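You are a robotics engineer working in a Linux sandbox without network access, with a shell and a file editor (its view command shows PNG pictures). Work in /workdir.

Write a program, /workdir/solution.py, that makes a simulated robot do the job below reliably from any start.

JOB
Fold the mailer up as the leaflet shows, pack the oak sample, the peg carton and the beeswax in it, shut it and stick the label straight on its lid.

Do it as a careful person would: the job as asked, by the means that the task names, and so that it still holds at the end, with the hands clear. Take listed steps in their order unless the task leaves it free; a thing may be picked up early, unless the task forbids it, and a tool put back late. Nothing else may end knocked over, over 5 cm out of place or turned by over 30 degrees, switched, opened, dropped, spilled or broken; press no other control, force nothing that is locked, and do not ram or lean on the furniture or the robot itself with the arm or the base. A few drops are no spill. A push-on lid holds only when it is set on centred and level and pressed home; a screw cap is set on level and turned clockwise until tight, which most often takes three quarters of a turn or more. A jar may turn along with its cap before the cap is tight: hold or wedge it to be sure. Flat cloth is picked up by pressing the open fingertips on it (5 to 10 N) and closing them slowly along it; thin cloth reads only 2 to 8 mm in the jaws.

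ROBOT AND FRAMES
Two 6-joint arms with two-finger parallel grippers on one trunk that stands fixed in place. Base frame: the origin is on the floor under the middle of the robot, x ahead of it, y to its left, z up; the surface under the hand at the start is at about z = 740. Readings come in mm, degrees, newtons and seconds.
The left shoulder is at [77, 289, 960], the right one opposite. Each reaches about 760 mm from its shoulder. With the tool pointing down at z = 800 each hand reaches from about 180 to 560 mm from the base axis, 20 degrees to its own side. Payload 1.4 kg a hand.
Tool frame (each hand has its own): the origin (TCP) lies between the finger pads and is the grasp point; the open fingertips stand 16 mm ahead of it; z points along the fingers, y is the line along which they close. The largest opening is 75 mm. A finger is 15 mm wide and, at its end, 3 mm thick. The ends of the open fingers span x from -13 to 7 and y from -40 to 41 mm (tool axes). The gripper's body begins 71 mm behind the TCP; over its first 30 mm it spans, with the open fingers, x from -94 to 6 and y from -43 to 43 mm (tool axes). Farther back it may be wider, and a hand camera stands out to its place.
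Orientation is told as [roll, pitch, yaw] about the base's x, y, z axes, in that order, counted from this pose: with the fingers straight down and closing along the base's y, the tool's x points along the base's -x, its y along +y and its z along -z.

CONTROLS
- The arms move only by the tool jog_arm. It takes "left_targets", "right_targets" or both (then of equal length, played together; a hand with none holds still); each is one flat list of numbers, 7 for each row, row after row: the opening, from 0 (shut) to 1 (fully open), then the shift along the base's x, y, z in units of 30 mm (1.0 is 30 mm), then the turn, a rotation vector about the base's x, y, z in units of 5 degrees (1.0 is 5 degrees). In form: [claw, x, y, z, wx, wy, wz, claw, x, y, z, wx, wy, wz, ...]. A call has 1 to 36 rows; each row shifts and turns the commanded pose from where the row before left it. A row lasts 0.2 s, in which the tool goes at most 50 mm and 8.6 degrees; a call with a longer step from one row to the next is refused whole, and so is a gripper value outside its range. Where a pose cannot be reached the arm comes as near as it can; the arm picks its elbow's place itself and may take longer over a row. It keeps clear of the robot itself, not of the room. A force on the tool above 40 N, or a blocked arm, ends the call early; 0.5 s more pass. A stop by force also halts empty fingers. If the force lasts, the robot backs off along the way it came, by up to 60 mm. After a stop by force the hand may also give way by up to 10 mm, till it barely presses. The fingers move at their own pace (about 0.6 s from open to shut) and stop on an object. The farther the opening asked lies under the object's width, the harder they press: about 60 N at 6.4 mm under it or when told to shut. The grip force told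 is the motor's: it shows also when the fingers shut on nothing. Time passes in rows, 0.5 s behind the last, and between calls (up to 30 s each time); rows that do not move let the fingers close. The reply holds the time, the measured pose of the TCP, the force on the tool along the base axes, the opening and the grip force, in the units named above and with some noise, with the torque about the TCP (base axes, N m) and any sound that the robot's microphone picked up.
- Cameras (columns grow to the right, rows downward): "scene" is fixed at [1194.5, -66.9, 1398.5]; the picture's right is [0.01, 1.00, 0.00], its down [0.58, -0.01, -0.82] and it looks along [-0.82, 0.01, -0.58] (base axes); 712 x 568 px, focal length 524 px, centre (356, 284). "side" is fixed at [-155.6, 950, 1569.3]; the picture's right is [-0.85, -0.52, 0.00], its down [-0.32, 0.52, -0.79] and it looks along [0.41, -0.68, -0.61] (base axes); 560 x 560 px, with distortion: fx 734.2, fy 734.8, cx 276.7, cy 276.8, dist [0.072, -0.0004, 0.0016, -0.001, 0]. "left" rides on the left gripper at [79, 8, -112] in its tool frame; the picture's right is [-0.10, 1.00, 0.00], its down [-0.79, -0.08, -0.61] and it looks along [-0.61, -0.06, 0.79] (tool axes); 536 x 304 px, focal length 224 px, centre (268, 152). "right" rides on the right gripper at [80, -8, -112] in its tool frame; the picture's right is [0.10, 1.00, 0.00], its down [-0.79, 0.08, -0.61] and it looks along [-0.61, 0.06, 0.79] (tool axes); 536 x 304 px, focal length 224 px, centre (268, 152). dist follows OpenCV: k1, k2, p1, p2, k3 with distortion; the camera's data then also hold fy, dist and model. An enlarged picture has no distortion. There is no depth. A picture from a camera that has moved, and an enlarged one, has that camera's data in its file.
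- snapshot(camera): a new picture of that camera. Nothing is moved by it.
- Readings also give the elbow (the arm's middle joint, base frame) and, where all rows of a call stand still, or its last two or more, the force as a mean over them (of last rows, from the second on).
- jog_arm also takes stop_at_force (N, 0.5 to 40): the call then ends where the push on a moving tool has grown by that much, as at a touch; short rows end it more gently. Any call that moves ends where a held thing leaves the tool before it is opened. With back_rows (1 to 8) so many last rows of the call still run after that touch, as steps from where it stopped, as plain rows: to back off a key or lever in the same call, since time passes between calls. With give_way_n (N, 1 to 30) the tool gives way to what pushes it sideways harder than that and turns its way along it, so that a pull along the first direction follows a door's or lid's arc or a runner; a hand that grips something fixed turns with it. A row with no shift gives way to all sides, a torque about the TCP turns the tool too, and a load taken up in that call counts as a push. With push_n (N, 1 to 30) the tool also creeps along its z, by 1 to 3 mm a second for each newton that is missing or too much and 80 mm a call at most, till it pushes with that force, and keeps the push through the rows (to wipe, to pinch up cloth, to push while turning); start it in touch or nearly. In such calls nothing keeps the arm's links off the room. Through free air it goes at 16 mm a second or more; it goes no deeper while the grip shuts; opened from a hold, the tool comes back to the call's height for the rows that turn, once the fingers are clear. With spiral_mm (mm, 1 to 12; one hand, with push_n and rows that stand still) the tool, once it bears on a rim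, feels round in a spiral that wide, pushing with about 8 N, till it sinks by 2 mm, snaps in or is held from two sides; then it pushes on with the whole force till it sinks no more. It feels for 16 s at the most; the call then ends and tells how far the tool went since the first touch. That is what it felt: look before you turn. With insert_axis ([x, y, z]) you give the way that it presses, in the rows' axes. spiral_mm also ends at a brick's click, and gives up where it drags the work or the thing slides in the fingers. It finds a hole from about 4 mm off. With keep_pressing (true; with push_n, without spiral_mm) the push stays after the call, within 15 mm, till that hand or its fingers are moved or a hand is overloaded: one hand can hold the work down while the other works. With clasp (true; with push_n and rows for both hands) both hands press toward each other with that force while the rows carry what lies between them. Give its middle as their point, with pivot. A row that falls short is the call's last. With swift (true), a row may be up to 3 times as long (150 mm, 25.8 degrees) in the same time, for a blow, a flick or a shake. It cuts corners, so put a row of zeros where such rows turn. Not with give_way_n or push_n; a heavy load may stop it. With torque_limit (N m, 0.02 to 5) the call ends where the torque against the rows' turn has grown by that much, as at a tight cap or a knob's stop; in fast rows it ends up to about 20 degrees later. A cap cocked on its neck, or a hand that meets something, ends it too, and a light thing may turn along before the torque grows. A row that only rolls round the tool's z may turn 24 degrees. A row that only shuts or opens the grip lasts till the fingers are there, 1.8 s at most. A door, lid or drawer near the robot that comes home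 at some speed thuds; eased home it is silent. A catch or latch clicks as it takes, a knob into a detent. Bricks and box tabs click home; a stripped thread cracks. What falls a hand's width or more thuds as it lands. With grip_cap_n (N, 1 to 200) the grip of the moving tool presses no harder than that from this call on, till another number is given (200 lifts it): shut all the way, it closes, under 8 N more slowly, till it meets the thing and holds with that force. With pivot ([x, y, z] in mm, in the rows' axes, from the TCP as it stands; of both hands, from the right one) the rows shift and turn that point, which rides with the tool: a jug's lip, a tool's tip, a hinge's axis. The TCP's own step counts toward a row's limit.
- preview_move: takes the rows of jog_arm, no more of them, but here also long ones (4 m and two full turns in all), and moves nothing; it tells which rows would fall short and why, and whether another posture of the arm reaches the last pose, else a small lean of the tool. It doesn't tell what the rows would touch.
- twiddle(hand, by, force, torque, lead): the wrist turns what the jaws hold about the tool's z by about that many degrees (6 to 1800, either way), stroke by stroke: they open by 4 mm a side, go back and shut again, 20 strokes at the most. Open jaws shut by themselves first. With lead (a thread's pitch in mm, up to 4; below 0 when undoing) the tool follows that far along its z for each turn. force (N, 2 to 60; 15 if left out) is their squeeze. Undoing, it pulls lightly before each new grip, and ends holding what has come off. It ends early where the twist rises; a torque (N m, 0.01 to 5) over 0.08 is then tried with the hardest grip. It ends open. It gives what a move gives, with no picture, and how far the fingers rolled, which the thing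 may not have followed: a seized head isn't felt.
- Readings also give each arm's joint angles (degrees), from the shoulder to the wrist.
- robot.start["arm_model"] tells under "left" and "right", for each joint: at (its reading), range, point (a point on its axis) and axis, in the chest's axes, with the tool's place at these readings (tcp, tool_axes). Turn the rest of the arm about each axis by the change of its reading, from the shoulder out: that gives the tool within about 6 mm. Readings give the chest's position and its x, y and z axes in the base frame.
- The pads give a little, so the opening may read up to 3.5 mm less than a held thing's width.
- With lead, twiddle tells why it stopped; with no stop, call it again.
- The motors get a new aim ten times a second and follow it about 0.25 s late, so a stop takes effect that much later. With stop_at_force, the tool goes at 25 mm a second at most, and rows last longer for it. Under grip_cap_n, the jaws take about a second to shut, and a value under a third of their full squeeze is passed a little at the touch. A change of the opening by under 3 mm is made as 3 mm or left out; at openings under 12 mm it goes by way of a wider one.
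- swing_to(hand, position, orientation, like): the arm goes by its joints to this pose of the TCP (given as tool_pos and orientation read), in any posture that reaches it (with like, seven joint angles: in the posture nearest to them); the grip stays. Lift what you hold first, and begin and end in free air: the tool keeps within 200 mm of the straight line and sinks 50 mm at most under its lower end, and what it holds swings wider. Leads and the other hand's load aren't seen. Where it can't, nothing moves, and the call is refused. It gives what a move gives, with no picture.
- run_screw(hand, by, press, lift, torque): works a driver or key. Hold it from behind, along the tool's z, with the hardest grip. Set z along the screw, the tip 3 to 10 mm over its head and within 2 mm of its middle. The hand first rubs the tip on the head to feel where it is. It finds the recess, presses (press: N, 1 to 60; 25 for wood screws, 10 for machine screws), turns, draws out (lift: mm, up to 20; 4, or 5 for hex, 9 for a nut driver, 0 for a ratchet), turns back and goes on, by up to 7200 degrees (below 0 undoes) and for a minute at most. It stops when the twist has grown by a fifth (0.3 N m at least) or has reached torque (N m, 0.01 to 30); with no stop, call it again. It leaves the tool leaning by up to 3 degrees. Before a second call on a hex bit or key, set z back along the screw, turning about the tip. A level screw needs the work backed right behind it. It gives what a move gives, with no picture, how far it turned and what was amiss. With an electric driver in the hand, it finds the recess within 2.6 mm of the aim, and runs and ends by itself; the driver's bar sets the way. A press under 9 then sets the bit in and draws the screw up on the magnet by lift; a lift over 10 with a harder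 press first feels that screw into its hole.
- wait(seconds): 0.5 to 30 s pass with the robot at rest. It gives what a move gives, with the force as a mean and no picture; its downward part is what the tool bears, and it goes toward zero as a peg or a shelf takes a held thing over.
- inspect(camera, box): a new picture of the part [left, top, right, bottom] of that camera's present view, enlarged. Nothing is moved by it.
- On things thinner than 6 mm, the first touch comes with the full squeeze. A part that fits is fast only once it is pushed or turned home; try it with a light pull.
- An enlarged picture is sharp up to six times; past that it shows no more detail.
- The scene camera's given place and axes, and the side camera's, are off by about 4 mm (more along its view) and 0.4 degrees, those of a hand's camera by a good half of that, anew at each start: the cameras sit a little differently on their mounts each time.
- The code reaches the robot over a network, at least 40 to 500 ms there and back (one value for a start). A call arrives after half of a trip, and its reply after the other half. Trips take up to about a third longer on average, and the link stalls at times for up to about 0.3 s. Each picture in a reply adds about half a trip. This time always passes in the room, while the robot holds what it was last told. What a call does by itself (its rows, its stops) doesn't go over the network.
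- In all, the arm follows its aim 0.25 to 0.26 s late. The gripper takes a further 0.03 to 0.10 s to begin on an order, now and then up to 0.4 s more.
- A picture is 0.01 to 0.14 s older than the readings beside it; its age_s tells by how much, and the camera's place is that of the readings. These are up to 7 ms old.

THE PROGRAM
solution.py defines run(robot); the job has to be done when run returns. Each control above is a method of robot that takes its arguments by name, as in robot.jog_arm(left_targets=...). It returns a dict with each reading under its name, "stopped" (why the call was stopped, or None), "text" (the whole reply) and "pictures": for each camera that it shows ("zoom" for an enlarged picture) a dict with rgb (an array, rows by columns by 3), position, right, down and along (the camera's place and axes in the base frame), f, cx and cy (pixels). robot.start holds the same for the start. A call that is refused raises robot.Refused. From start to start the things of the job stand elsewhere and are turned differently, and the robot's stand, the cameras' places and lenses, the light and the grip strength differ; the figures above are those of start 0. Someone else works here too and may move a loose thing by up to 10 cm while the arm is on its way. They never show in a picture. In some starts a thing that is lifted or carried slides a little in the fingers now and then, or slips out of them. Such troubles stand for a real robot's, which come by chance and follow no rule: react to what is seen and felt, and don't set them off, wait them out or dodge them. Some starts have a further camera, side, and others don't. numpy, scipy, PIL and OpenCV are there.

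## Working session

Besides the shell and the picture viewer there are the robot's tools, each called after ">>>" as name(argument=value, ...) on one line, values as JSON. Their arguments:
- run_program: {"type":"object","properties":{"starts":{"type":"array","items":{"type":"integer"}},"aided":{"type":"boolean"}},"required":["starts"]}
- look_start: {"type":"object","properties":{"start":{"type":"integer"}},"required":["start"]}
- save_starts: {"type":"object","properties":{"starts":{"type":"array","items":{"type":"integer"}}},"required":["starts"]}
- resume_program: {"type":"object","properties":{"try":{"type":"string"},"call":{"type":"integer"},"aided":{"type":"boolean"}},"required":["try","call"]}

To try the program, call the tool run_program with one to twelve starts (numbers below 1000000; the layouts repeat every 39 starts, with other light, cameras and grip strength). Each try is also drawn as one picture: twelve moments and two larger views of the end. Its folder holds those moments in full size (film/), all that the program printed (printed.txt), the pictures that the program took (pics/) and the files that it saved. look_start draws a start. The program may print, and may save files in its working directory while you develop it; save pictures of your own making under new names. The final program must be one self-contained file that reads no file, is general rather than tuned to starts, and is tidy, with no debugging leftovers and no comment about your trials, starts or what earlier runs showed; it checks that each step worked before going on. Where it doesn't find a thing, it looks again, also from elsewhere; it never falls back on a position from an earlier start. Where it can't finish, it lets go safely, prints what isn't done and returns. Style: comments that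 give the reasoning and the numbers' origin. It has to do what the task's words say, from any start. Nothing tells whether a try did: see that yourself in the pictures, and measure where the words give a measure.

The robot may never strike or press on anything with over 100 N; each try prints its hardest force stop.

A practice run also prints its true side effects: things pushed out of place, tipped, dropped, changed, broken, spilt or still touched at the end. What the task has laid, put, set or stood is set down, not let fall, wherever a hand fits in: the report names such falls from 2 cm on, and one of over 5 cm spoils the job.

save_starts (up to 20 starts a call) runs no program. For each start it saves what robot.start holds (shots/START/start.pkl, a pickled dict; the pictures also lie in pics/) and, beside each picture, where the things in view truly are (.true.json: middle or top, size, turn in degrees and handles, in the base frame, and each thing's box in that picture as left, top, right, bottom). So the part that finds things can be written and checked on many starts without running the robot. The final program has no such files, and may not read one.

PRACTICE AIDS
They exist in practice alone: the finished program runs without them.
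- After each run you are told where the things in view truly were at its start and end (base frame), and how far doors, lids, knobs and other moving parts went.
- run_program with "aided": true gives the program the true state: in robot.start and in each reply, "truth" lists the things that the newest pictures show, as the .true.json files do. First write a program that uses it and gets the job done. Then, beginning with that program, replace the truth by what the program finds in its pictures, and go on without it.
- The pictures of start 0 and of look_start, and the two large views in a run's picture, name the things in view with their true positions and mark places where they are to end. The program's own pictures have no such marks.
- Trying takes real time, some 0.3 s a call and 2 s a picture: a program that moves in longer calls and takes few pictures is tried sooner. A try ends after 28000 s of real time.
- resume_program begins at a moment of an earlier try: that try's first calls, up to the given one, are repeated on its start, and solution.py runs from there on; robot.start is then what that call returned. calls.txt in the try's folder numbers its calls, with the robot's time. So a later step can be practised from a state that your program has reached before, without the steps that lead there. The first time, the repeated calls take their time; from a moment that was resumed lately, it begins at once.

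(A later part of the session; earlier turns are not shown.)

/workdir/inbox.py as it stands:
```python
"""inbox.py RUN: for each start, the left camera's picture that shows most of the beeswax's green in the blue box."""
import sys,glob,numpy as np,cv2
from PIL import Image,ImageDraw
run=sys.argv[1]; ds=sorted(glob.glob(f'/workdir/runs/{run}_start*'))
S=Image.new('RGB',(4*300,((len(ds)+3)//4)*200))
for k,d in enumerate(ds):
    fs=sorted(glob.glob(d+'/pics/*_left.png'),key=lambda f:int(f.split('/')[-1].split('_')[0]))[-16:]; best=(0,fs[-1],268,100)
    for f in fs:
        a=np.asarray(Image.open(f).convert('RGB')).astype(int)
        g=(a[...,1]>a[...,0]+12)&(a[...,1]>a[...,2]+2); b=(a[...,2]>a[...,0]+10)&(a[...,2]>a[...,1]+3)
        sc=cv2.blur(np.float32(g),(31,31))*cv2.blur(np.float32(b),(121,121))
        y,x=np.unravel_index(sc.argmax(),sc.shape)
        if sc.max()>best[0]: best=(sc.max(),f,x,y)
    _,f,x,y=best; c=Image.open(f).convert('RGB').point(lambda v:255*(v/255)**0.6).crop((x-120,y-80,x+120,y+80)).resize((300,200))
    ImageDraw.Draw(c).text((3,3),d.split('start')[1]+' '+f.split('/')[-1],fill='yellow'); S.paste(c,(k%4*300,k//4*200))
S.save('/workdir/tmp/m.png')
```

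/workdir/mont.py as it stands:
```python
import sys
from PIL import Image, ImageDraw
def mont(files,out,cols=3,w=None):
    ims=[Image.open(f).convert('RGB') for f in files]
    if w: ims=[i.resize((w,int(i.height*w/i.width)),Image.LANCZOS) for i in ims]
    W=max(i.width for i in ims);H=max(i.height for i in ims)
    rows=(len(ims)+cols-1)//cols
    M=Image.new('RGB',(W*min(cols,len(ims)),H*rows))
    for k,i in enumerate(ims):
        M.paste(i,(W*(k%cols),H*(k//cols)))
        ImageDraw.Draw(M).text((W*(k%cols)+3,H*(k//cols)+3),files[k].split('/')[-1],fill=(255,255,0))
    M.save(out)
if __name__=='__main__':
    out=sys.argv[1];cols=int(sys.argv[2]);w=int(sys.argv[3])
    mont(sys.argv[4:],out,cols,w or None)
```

View /workdir/tmp/m.png

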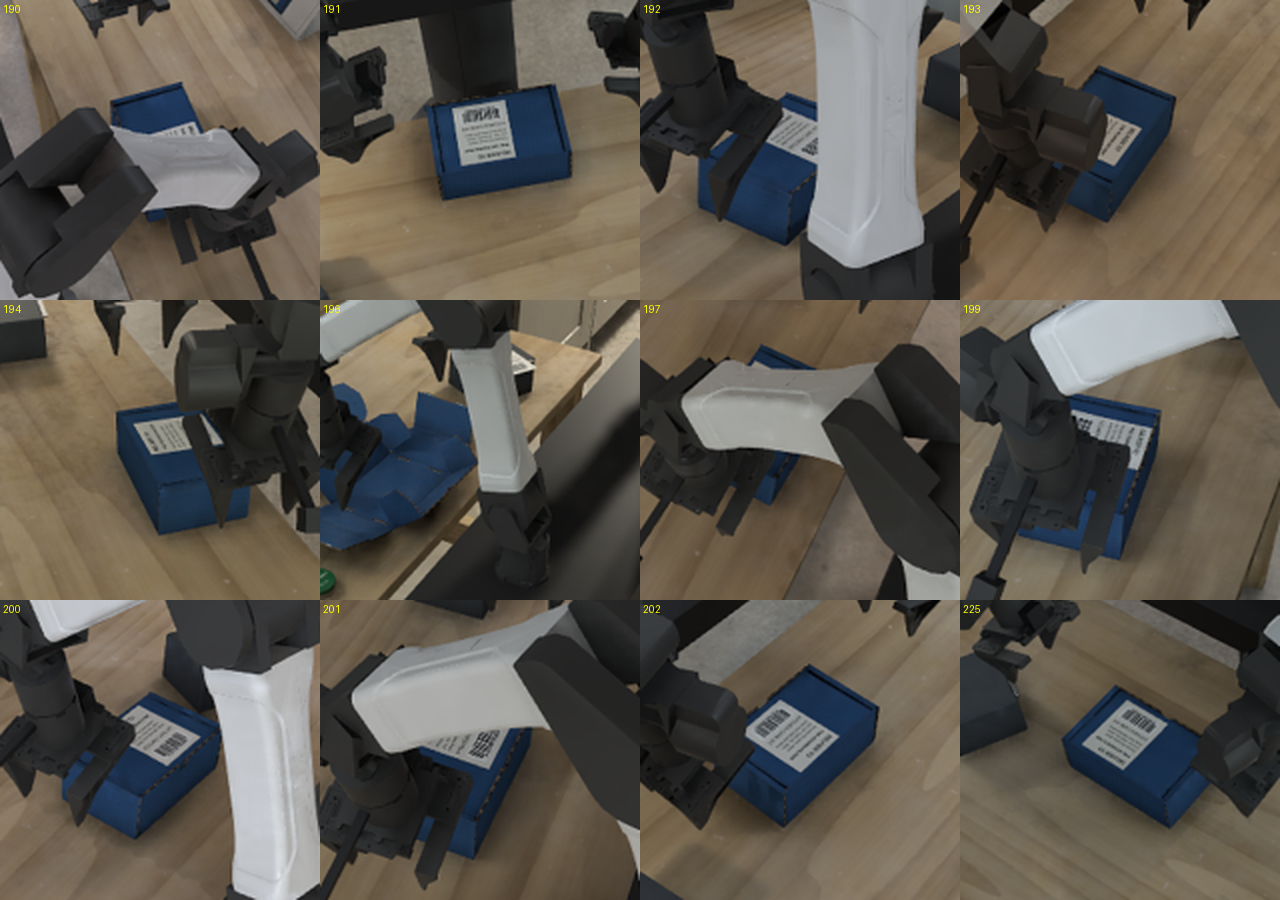

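```bash
cd /workdir; python3 inbox.py 083; for d in runs/083_start*; do echo $d; tail -3 $d/printed.txt | cut -c1-200; done
```

```text
runs/083_start190
The mailer is folded, packed, shut and labelled.
runs/083_start191
The mailer is folded, packed, shut and labelled.
runs/083_start192
Trying to pack the oak sample: the oak sample is not in the jaws
Trying to pack the peg carton: stopped in row 6 (left hand): the held thing left the tool; the commanded pose is now the measured one
The mailer is folded, packed, shut and labelled.
runs/083_start193
Trying to pack the oak sample: stopped in row 5 (left hand): the held thing left the tool; the commanded pose is now the measured one
The mailer is folded, packed, shut and labelled.
runs/083_start194
The mailer is folded, packed, shut and labelled.
runs/083_start196
Trying to raise the walls and roll the right side: the mailer has been moved
Trying to raise the walls and roll the right side: the mailer has been moved
Stopped: could not raise the walls and roll the right side. Not done: raise the walls and roll the right side; roll the left side; bring the box; pack the oak sample; pack the peg carton; pack the bee
runs/083_start197
Trying to make room: stopped in row 5 (left hand): the held thing left the tool; the commanded pose is now the measured one
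The mailer is folded, packed, shut and labelled.
runs/083_start199
Stopped: the label is crooked. Not done: stick the label.
runs/083_start200
The mailer is folded, packed, shut and labelled.
runs/083_start201
The mailer is folded, packed, shut and labelled.
runs/083_start202
The mailer is folded, packed, shut and labelled.
runs/083_start225
The mailer is folded, packed, shut and labelled.
```

View /workdir/tmp/m.png

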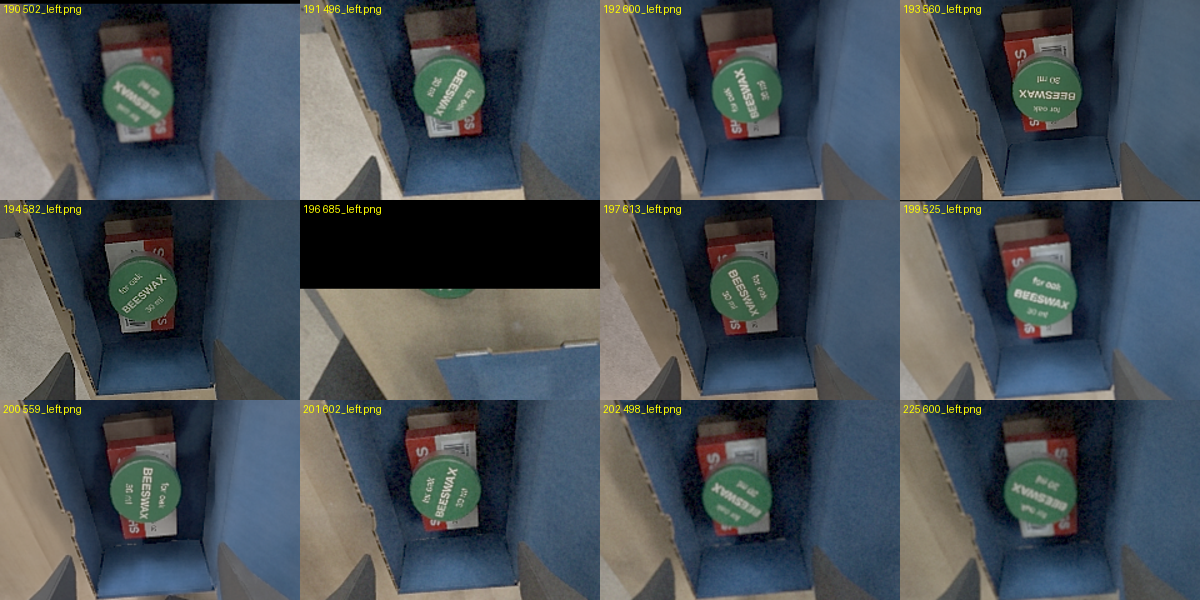

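```bash
cd /workdir; ls src; wc -l src/*; grep -n "def check_label" -A48 src/*.py | cut -d- -f2- | cut -c1-170
```

```text
a_geo.py
b_see.py
c_world.py
d_move.py
e_work.py
f_find.py
g_room.py
h_carry.py
i_push.py
j_fold.py
k_shut.py
l_label.py
m_plan.py
n_job.py
x_run.py
y_dev.py
z_exp.py
   238 src/a_geo.py
   222 src/b_see.py
   163 src/c_world.py
   278 src/d_move.py
   181 src/e_work.py
   163 src/f_find.py
   296 src/g_room.py
   151 src/h_carry.py
   152 src/i_push.py
   407 src/j_fold.py
   204 src/k_shut.py
   172 src/l_label.py
   112 src/m_plan.py
   219 src/n_job.py
    14 src/x_run.py
    98 src/y_dev.py
     2 src/z_exp.py
  3072 total
src/l_label.py:164:    def check_label(self):
165-        """Seeks the label on the lid, and holds its edges against the box's."""
166-        label = self.room.label
167-        self.survey()
168-        spot = self.world.floor() @ LABEL_SPOT
169-        label.place, label.yaw, label.base = flat(spot[:3, 3]), bearing(flat(spot[:3, 0])), 70
170-        views = self.toned([self.view(hand) for hand in HANDS])
171-        self.require(self.spot(label, views, 50), "the label is not on the lid")
172-        self.require(abs(label.yaw - bearing(flat(spot[:3, 0]))) < 6, "the label is crooked")
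```

```bash
cd /workdir; cat runs/083_start196/printed.txt | cut -c1-220; tail -12 runs/083_start199/calls.txt | cut -c1-200; ls runs/083_start199/pics | tail -8; cat P.sh
```

```text
Trying to crease the left flap: it does not show as done
Trying to raise the walls and roll the right side: the front wall did not stay up
Trying to raise the walls and roll the right side: the back wall has slipped
Trying to raise the walls and roll the right side: the mailer has been moved
Trying to raise the walls and roll the right side: the mailer has been moved
Stopped: could not raise the walls and roll the right side. Not done: raise the walls and roll the right side; roll the left side; bring the box; pack the oak sample; pack the peg carton; pack the beeswax; raise the lid;
623 1284.2 s jog_arm
624 1287.9 s jog_arm
625 1289.2 s jog_arm
626 1293.1 s jog_arm
627 1293.5 s snapshot
628 1294.1 s snapshot
629 1295.6 s snapshot
630 1296.2 s snapshot
631 1298.4 s jog_arm
632 1300.1 s jog_arm
633 1301.5 s jog_arm
634 1303.1 s jog_arm
682_left.json
682_left.png
683_right.json
683_right.png
684_left.json
684_left.png
686_right.json
686_right.png
#!/bin/bash
# P.sh RUN START CALL... : montage of the pictures taken at those calls -> tmp/m.png
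python3 - "$@" <<'F'
import sys,glob,re
from mont import mont
d=f'/workdir/runs/{sys.argv[1]}_start{sys.argv[2]}'
L=[l.split() for l in open(d+'/calls.txt') if l[0].isdigit()]
shots=[int(l[0]) for l in L if l[3] in('snapshot','inspect')]
fs=[f for f in sorted(glob.glob(d+'/pics/*.png'),key=lambda f:int(f.split('/')[-1].split('_')[0])) if not f.split('/')[-1].startswith('000')]
assert len(fs)==len(shots),(len(fs),len(shots))
sel=[fs[shots.index(int(n))] for n in sys.argv[3:]]
mont(sel,'/workdir/tmp/m.png',2 if len(sel)<5 else 3,536 if len(sel)<5 else 450)
F
```

```bash
cd /workdir; cat src/c_world.py src/l_label.py
```

```text
# ---------------------------------------------------------------- what is known

# Degrees by which each joint errs beyond all that the filter models: at the fingertips that is about a millimetre.
DRIFT = [0.08, 0.1, 0.1, 0.2, 0.2, 0.2]


class World:
    """A Kalman filter over the errors of both arms, the fixed cameras, the mailer's place and its creases.

    An arm errs by offsets of its joints, by its base's pose, by its camera's place, by sag under its own weight, by
    play (a joint trails in the way it last turned) and by drift. The spreads cover the task's figures: a hand is 2 to
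    6 degrees off, mostly in the wrist, and a fixed camera 4 mm and 0.4 degrees. Sag and play belong to this kind of
    arm, so they set out from what its cameras show against its readings, in degrees."""

    def __init__(self, start):
        self.chains = {hand: Chain(start, hand) for hand in HANDS}
        spread = {"mailer": [30, 30, 10], "creases": [0.2] * len(CREASES)}
        for hand in HANDS:
            spread[hand, "joints"] = [1, 1.5, 1.5, 3, 3, 3]
            spread[hand, "base"] = [10, 10, 8, 0.7, 0.7, 0.7]
            spread[hand, "tool"] = [1, 1, 1]
            spread[hand, "sag"] = [0.15, 0.15, 0.2]
            spread[hand, "play"] = [0.04, 0.03, 0.03, 0.07, 0.07, 0.07]
            spread[hand, "drift"] = DRIFT
        for camera in ("scene", "side"):
            spread[camera] = [5, 5, 5, 0.4, 0.4, 0.4]
        ends = np.cumsum([len(s) for s in spread.values()])
        self.at = {key: np.arange(end - len(s), end) for (key, s), end in zip(spread.items(), ends)}
        self.x = np.zeros(ends[-1])
        self.P = np.diag(np.concatenate(list(spread.values())) ** 2.0)
        for hand in HANDS:
            self.x[self.at[hand, "sag"]] = (0.28, 0.1, 0.42)
            self.x[self.at[hand, "play"]] = (-0.14, -0.02, 0, -0.03, -0.04, -0.08)
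        self.mounts = {hand: nominal_mount(hand) for hand in HANDS}
        self.last_seen_at = {hand: self.chains[hand].at for hand in HANDS}

    def floor(self):
        x, y, yaw = self.x[self.at["mailer"]]
        return shift(x, y, TABLE) @ spin(Z, yaw)

    def angles(self):
        return dict(zip(CREASES, self.x[self.at["creases"]]))

    def frames(self):
        return panel_frames(self.floor(), self.angles())

    def reset(self, index, values, spread):
        """Forgets all about some unknowns, and sets them anew."""
        self.x[index] = values
        self.P[index, :] = self.P[:, index] = 0
        self.P[index, index] = np.square(spread)

    def index(self, crease):
        return self.at["creases"][CREASES.index(crease)]

    def expect(self, crease, angle, spread):
        """A crease that has been worked on should now be at about this angle."""
        self.reset([self.index(crease)], angle, spread)

    def loosen(self, mm, degrees):
        """The mailer may have slid by about that much."""
        index = self.at["mailer"]
        self.P[index, index] += np.square([mm, mm, degrees])

    def sag(self, hand, q):
        """What each of the three pitch joints bears: the lever of the arm beyond it, as a share of a full one."""
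        tool, points, axes = self.chains[hand].forward(q)
        middles = np.array([points[3], (points[3] + points[5]) / 2, (points[5] + tool[:3, 3]) / 2])
        return np.cross(middles - points[1:4], -Z) @ axes[1] / (250, 250, 100)

    def correction(self, hand, q, way):
        """The pose that carries the tool from where it is read to where it is."""
        chain, x, at = self.chains[hand], self.x, self.at
        error = x[at[hand, "joints"]] + x[at[hand, "drift"]] + x[at[hand, "play"]] * way
        error[1:4] += x[at[hand, "sag"]] * self.sag(hand, q)
        return (nudge(x[at[hand, "base"]], chain.points[0]) @ chain.forward(q + error)[0]
                @ shift(*x[at[hand, "tool"]]) @ inverse(chain.forward(q)[0]))

    def place(self, view):
        """Sets the view's camera; returns a point and how the camera moves about it with each unknown."""
        A = np.zeros((6, len(self.x)))
        if view.name not in HANDS:
            about = view.told[:3, 3]
            view.camera = nudge(self.x[self.at[view.name]], about) @ view.told
            A[:, self.at[view.name]] = np.eye(6)
            return about, A
        hand, chain = view.name, self.chains[view.name]
        tool = self.correction(hand, view.q, view.way) @ view.told @ inverse(nominal_mount(hand))
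        view.camera = tool @ self.mounts[hand]
        J = chain.jacobian(view.q)
        A[:, self.at[hand, "joints"]] = A[:, self.at[hand, "drift"]] = J
        A[:, self.at[hand, "sag"]] = J[:, 1:4] * self.sag(hand, view.q)
        A[:, self.at[hand, "play"]] = J * view.way
        A[:, self.at[hand, "base"]] = np.eye(6)
        A[:3, self.at[hand, "base"][3:]] = np.radians(np.cross(np.eye(3), tool[:3, 3] - chain.points[0])).T
        A[:3, self.at[hand, "tool"]] = tool[:3, :3]
        return tool[:3, 3], A

    def wander(self, hand, q):
        """The part of an arm's error that no model holds fades as the arm leaves the place where it was seen."""
        kept = 0.8 * np.exp(-np.linalg.norm(q - self.last_seen_at[hand]) / 60)
        index = self.at[hand, "drift"]
        self.x[index] *= kept
        self.P[index, :] *= kept
        self.P[:, index] *= kept
        self.P[index, index] += (1 - kept ** 2) * np.square(DRIFT)
        self.last_seen_at[hand] = q

    def misses(self, view, reach):
        """How far the view's edges lie from where they are expected, and how the unknowns move them."""
        about, A = self.place(view)
        frames = self.frames()
        edges = Edges(view, frames, view.hidden)
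        if len(edges.points) == 0:
            return edges, np.zeros((0, len(self.x))), np.zeros(0), np.zeros(0, bool)
        misses, found = edges.search(view, reach)
        points, across = edges.points, edges.across
        J = -np.hstack([across, np.radians(np.cross(points - about, across))]) @ A
        turning = np.radians(np.cross(points - frames["floor"][:3, 3], across)[:, 2])
        J[:, self.at["mailer"]] = np.c_[across[:, :2], turning]
        for k, name in enumerate(CREASES):
            _, at, axis, _ = PANELS[name]
            rides = np.array([name in lineage(panel) for panel in PANELS])[edges.panel]
            moment = np.radians(np.cross(points - apply(frames[name], at), across)) @ frames[name][:3, :3] @ axis
            J[:, self.at["creases"][k]] = moment * rides
        return edges, J, misses, found

    def search(self, views, choices):
        """Tries the values of each group of unknowns in turn, and keeps those whose silhouette covers most card.
        Scores are in square millimetres; each degree or millimetre off the expected value costs 4."""
        votes = [card_votes(view) * (2 * view.depth(self.floor()[:3, 3]) / view.f[0]) ** 2 for view in views]
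        expected = self.x.copy()

        def score(index, values):
            self.x[index] = values
            frames = self.frames()
            for view in views:
                self.place(view)
            return (sum(np.sum(vote * silhouette(view, frames, vote.shape)) for view, vote in zip(views, votes))
                    - 4 * np.abs(values - expected[index]).max())

        for index, rows in choices * min(len(choices), 3):
            self.x[index] = max([self.x[index], *rows], key=partial(score, index))

    def fit(self, views, reaches=(12, 8, 5, 3, 2, 2)):
        """Moves the unknowns till the blank's edges lie on those in the views, which are sought within ever fewer
        mm. Returns how many edge points end within 1.2 mm, and how many were sought."""
        for view in views:
            if view.name in HANDS:
                self.wander(view.name, view.q)
        before, prior = self.x.copy(), np.linalg.inv(self.P)
        for reach in reaches:
            parts = [self.misses(view, reach) for view in views]
            J, misses, found = (np.concatenate([part[k] for part in parts]) for k in (1, 2, 3))
            step, information = robust_step(J[found], misses[found], reach / 3, prior, self.x - before)
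            self.x = self.x + step
        self.P = np.linalg.inv(information)
        for view in views:
            self.place(view)
        good = found & (np.abs(misses - J @ step) < 1.2)
        return good.sum(), len(good)


# ---------------------------------------------------------------- the label

# Where the leaflet shows the label, in the mailer's frame; the shut lid's middle is 2 mm behind the floor's.
LABEL_SPOT = shift(20.5, 2, 72)
# The label hangs 87 mm from the grip, and has to pass over the feeder and the box.
LABEL_WAY = 175
# Ways to hold the shut box by a side wall's top.
RIM_HOLDS = [aim((u, v, 73), camera, lean, force=(-3, 0, -16))
             for u, v, camera, lean in ((89, 27, -59, (22, 8)), (89, 20, -75, (28, 14)), (88, 0, -90, (25, 8)))]


def label_jaws(slant, side, tilt, free, width=0.0):
    """The jaws 13 mm within the label's near end, in its frame. They come in `slant` degrees off its length, with
    either `side` up, and the label is bent up by `tilt` about a line `free` mm from the grip. Letting `free` grow
    peels it off, and letting it shrink rolls it on, without ever pushing along the paper."""
    grip, fingers = np.array([-22 * sin(slant), -37, 0]), np.array([sin(slant), cos(slant), 0])
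    level = pose(np.c_[np.cross(side * Z, fingers), side * Z, fingers], grip) @ shift(z=-12)
    return Aim(spin(-X, tilt, grip + free * Y) @ level, width)


def under_edge(slant, side, tilt, raised, behind=0.0):
    """The lower pad on the label's edge while that is bent up by `raised` degrees, 29 mm from the feeder's rim.
    The upper fingertip stays 13 mm over the label."""
    width = np.interp(raised, (0, tilt), (min((17 * sin(tilt) + 13) / cos(tilt), OPEN), 16))
    edge = 29 * np.array([0, cos(tilt) - cos(raised), sin(raised) - sin(tilt)])
    up = np.array([0, sin(tilt), cos(tilt)])
    return label_jaws(slant, side, tilt, 16, width).moved(shift(*edge + (width / 2 - behind) * up))


def laying(slant, side, tilt, turn, free, width=0.0, back=0.0):
    """The same jaws over the lid, in the mailer's frame."""
    return label_jaws(slant, side, tilt, free, width).moved(LABEL_SPOT @ spin(Z, turn) @ shift(y=-back))


def leaving(*plan):
    """The jaws opened round the label's tail, and then drawn back from it."""
    return [laying(*plan, 14, 14, back) for back in (0, 36)]


def label_holds(turn):
    """The left hand on the label's far end, told as for the right one."""
    return [touch((-10, 36 * cos(turn), 72), -Z, camera, (22, 8 * cos(turn)), force=-13 * Z)
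            for camera in (-130, -90, 0)]


class Labeller(Shutter):
    """The feeder stands on the right, so the right hand takes the label."""

    def plan_label(self):
        """The grip's slant and side, the tilts at the feeder and on the lid, and the label's turn on the lid. One grip
        has to serve at both places. The label lies straight either way round; the half turn is the second choice."""
        feeder, box = self.room.feeder()[:1], [(self.world.floor(), (-95, -61, 0), (95, 61, 60))]
        grips = [(slant, side) for slant in np.arange(-75, 76, 7.5) for side in (1, -1)]
        tilts = np.array([30, 40, 45, 50, 55, 60, 66])

        def costs(frame, boxes, poses):
            aims = [[one.moved(frame) for one in poses(*grip, tilt)] for grip in grips for tilt in tilts]
            margins = []
            for stage in [*zip(*aims), [raised_to(way[-1], TABLE + LABEL_WAY) for way in aims]]:
                tools, widths = poses_of(stage), widths_of(stage)
                margins += [self.hand_margins("right", tools, boxes, widths),
                            (hand_points(tools, widths)[0][..., 2].min(1) - TABLE) / 12]
            return shortfall(np.min(margins, 0)).reshape(-1, len(tilts))

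        take = 0.004 * np.abs(tilts - 57) + costs(self.room.label.frame(), feeder, lambda *grip: [
            under_edge(*grip, 0, 7), under_edge(*grip, 0, 7).drawn_back(35),
            label_jaws(*grip, 16), label_jaws(*grip, 90)])
        plans = []
        for turn in (0, 180):
            lay = 0.006 * np.abs(tilts - 45) + costs(self.world.floor(), feeder + box, lambda *grip: [
                *leaving(*grip, turn), laying(*grip, turn, 87)])
            for k, (slant, side) in enumerate(grips):
                gap = self.best_hold(label_holds(turn), leaving(slant, side, tilts[lay[k].argmin()], turn))[1]
                cost = take[k].min() + lay[k].min() + shortfall(gap / 30) + 0.002 * abs(slant) + turn / 1000
                plans.append((cost, slant, side, tilts[take[k].argmin()], tilts[lay[k].argmin()], turn))
        self.say('label plan', min(plans))
        self.require(min(plans)[0] < 4, "the label cannot be reached")
        return min(plans)[1:]

    def look_at_label(self):
        """Looks down on the label's place with the right hand; tells whether the label is there."""
        label = self.room.label
        overs = [aim(solid(label.place, TABLE + 140), camera, solid(lean * heading(camera), 0), OPEN)
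                 for lean in (0, -12, 12) for camera in range(0, 360, 15)]
        margins = self.hand_margins("right", poses_of(overs), self.room.feeder())
        self.travel("right", overs[np.argmax(np.minimum(margins, 2))], 120)
        return self.spot(label, self.toned([self.steady_view("right")]), 130)

    def squeeze(self):
        """Shuts the right hand as hard as it can, and returns the motor's force."""
        return self.push(rest=5, grip_cap_n=200, right=[self.arms["right"].aim.but(0)])["right_grip_force"]

    def take_label(self):
        """Bends the label's free end up with the lower pad, pinches it and peels the label off."""
        self.park(*HANDS)
        self.survey()
        self.stand_by("left")
        empty = self.squeeze()
        if not self.look_at_label():
            self.search_for(self.room.label)
            self.require(self.look_at_label(), "the label does not show on the feeder")
        slant, side, tilt, *on_lid = self.plan_label()
        frame, self.label_plan = self.room.label.frame(), (slant, side, *on_lid)
        around = under_edge(slant, side, tilt, 0, 7).moved(frame)
        self.travel("right", around.drawn_back(35), 130, within=2)
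        self.go(right=[around], within=1.5, speed=60)
        self.push(30, 1, right=[under_edge(slant, side, tilt, raised).moved(frame) for raised in steps(0, tilt, 12)])
        self.push(50, 4, grip_cap_n=200, right=[label_jaws(slant, side, tilt, 16).moved(frame)]); self.show("label pinched", "right")
        peeled = label_jaws(slant, side, tilt, 90).moved(frame)
        self.push(50, 1, right=[peeled, raised_to(peeled, TABLE + LABEL_WAY)]); self.show("label peeled", "right"); self.say('empty', empty)
        # The label reads only 0 to 0.4 mm, but the motor presses a third harder on it than on nothing.
        self.require(self.squeeze() > 1.18 * empty or self.arms["right"].width > 0.15, "the label is not in the jaws")

    def best_hold(self, holds, clear_of):
        """The left hand's hold on the shut box that keeps farthest from the right hand's aims, and that gap."""
        def gap(hold):
            both = self.placed("left", [hold] * len(clear_of)), self.placed("right", clear_of)
            return arms_apart(*[(poses_of(aims), widths_of(aims)) for aims in both]).min()

        return max(((hold, gap(hold)) for hold in holds), key=lambda pair: pair[1])

    def hold_lid(self, holds, clear_of):
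        """The left hand keeps the light box from following the right one."""
        pressing = self.best_hold(holds, clear_of)[0]
        on = pressing.but(force=NOTHING)
        self.travel("left", self.placed("left", [on.moved(shift(25, 0, 40))])[0], 105)
        self.move("left", on.moved(shift(z=7)), within=2)
        self.press("left", on, pressing, rest=1); self.show("holds", "left")

    def lay_label(self):
        """Rolls the label on from its far end. The lower pad sticks to the glue, so it is drawn out from under the
        tail while the other hand presses the far end down."""
        plan = self.label_plan
        (over,) = self.placed("right", [laying(*plan, 87)])
        self.travel("right", raised_to(over, TABLE + LABEL_WAY), LABEL_WAY, speed=110)
        with suppress(Hindered):
            self.survey((), 3, ("left", *self.fixed))
        self.move("right", laying(*plan, 87).moved(shift(z=14)), within=1.5, speed=90); self.show("label over", "right")
        # Once the glue has touched, drawing the hand back would take the box along.
        for free in (80, 14):
            with suppress(Hindered):
                self.press("right", laying(*plan, free), speed=40, rest=1); self.show("label laid", "right")
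        opened, drawn = leaving(*plan)
        self.hold_lid(label_holds(plan[-1]), [opened, drawn])
        self.press("right", opened, rest=3)
        self.press("right", drawn, speed=40, rest=1); self.show("label left", "right")
        self.let_go("left")

    def wipe_label(self):
        """Strokes across the label with the shut fingertips, which are 15 mm wide, from its far end to its tail."""
        lanes = np.linspace(43, -43, 7) * cos(self.label_plan[-1])
        path = [touch(apply(LABEL_SPOT, (32 * side, lane, 0)), -Z, -90, (20, 0), 0, (side, 0, -4))
                for k, lane in enumerate(lanes) for side in (-(-1) ** k, (-1) ** k)]
        above = [end.but(force=NOTHING).moved(shift(z=8)) for end in (path[0], path[-1])]
        self.stand_by("left")
        self.travel("right", self.placed("right", above)[0], 105, within=2)
        self.hold_lid(RIM_HOLDS, path)
        self.press("right", *path, above[1], speed=70); self.show("wiped", "right")
        self.park("right")
        self.let_go("left")

    def check_label(self):
        """Seeks the label on the lid, and holds its edges against the box's."""
        label = self.room.label
        self.survey()
        spot = self.world.floor() @ LABEL_SPOT
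        label.place, label.yaw, label.base = flat(spot[:3, 3]), bearing(flat(spot[:3, 0])), 70
        views = self.toned([self.view(hand) for hand in HANDS])
        self.require(self.spot(label, views, 50), "the label is not on the lid")
        self.require(abs(label.yaw - bearing(flat(spot[:3, 0]))) < 6, "the label is crooked")
```

```bash
cd /workdir; ./P.sh 083 199 627 628 629 630
```

```text
(no output)
```

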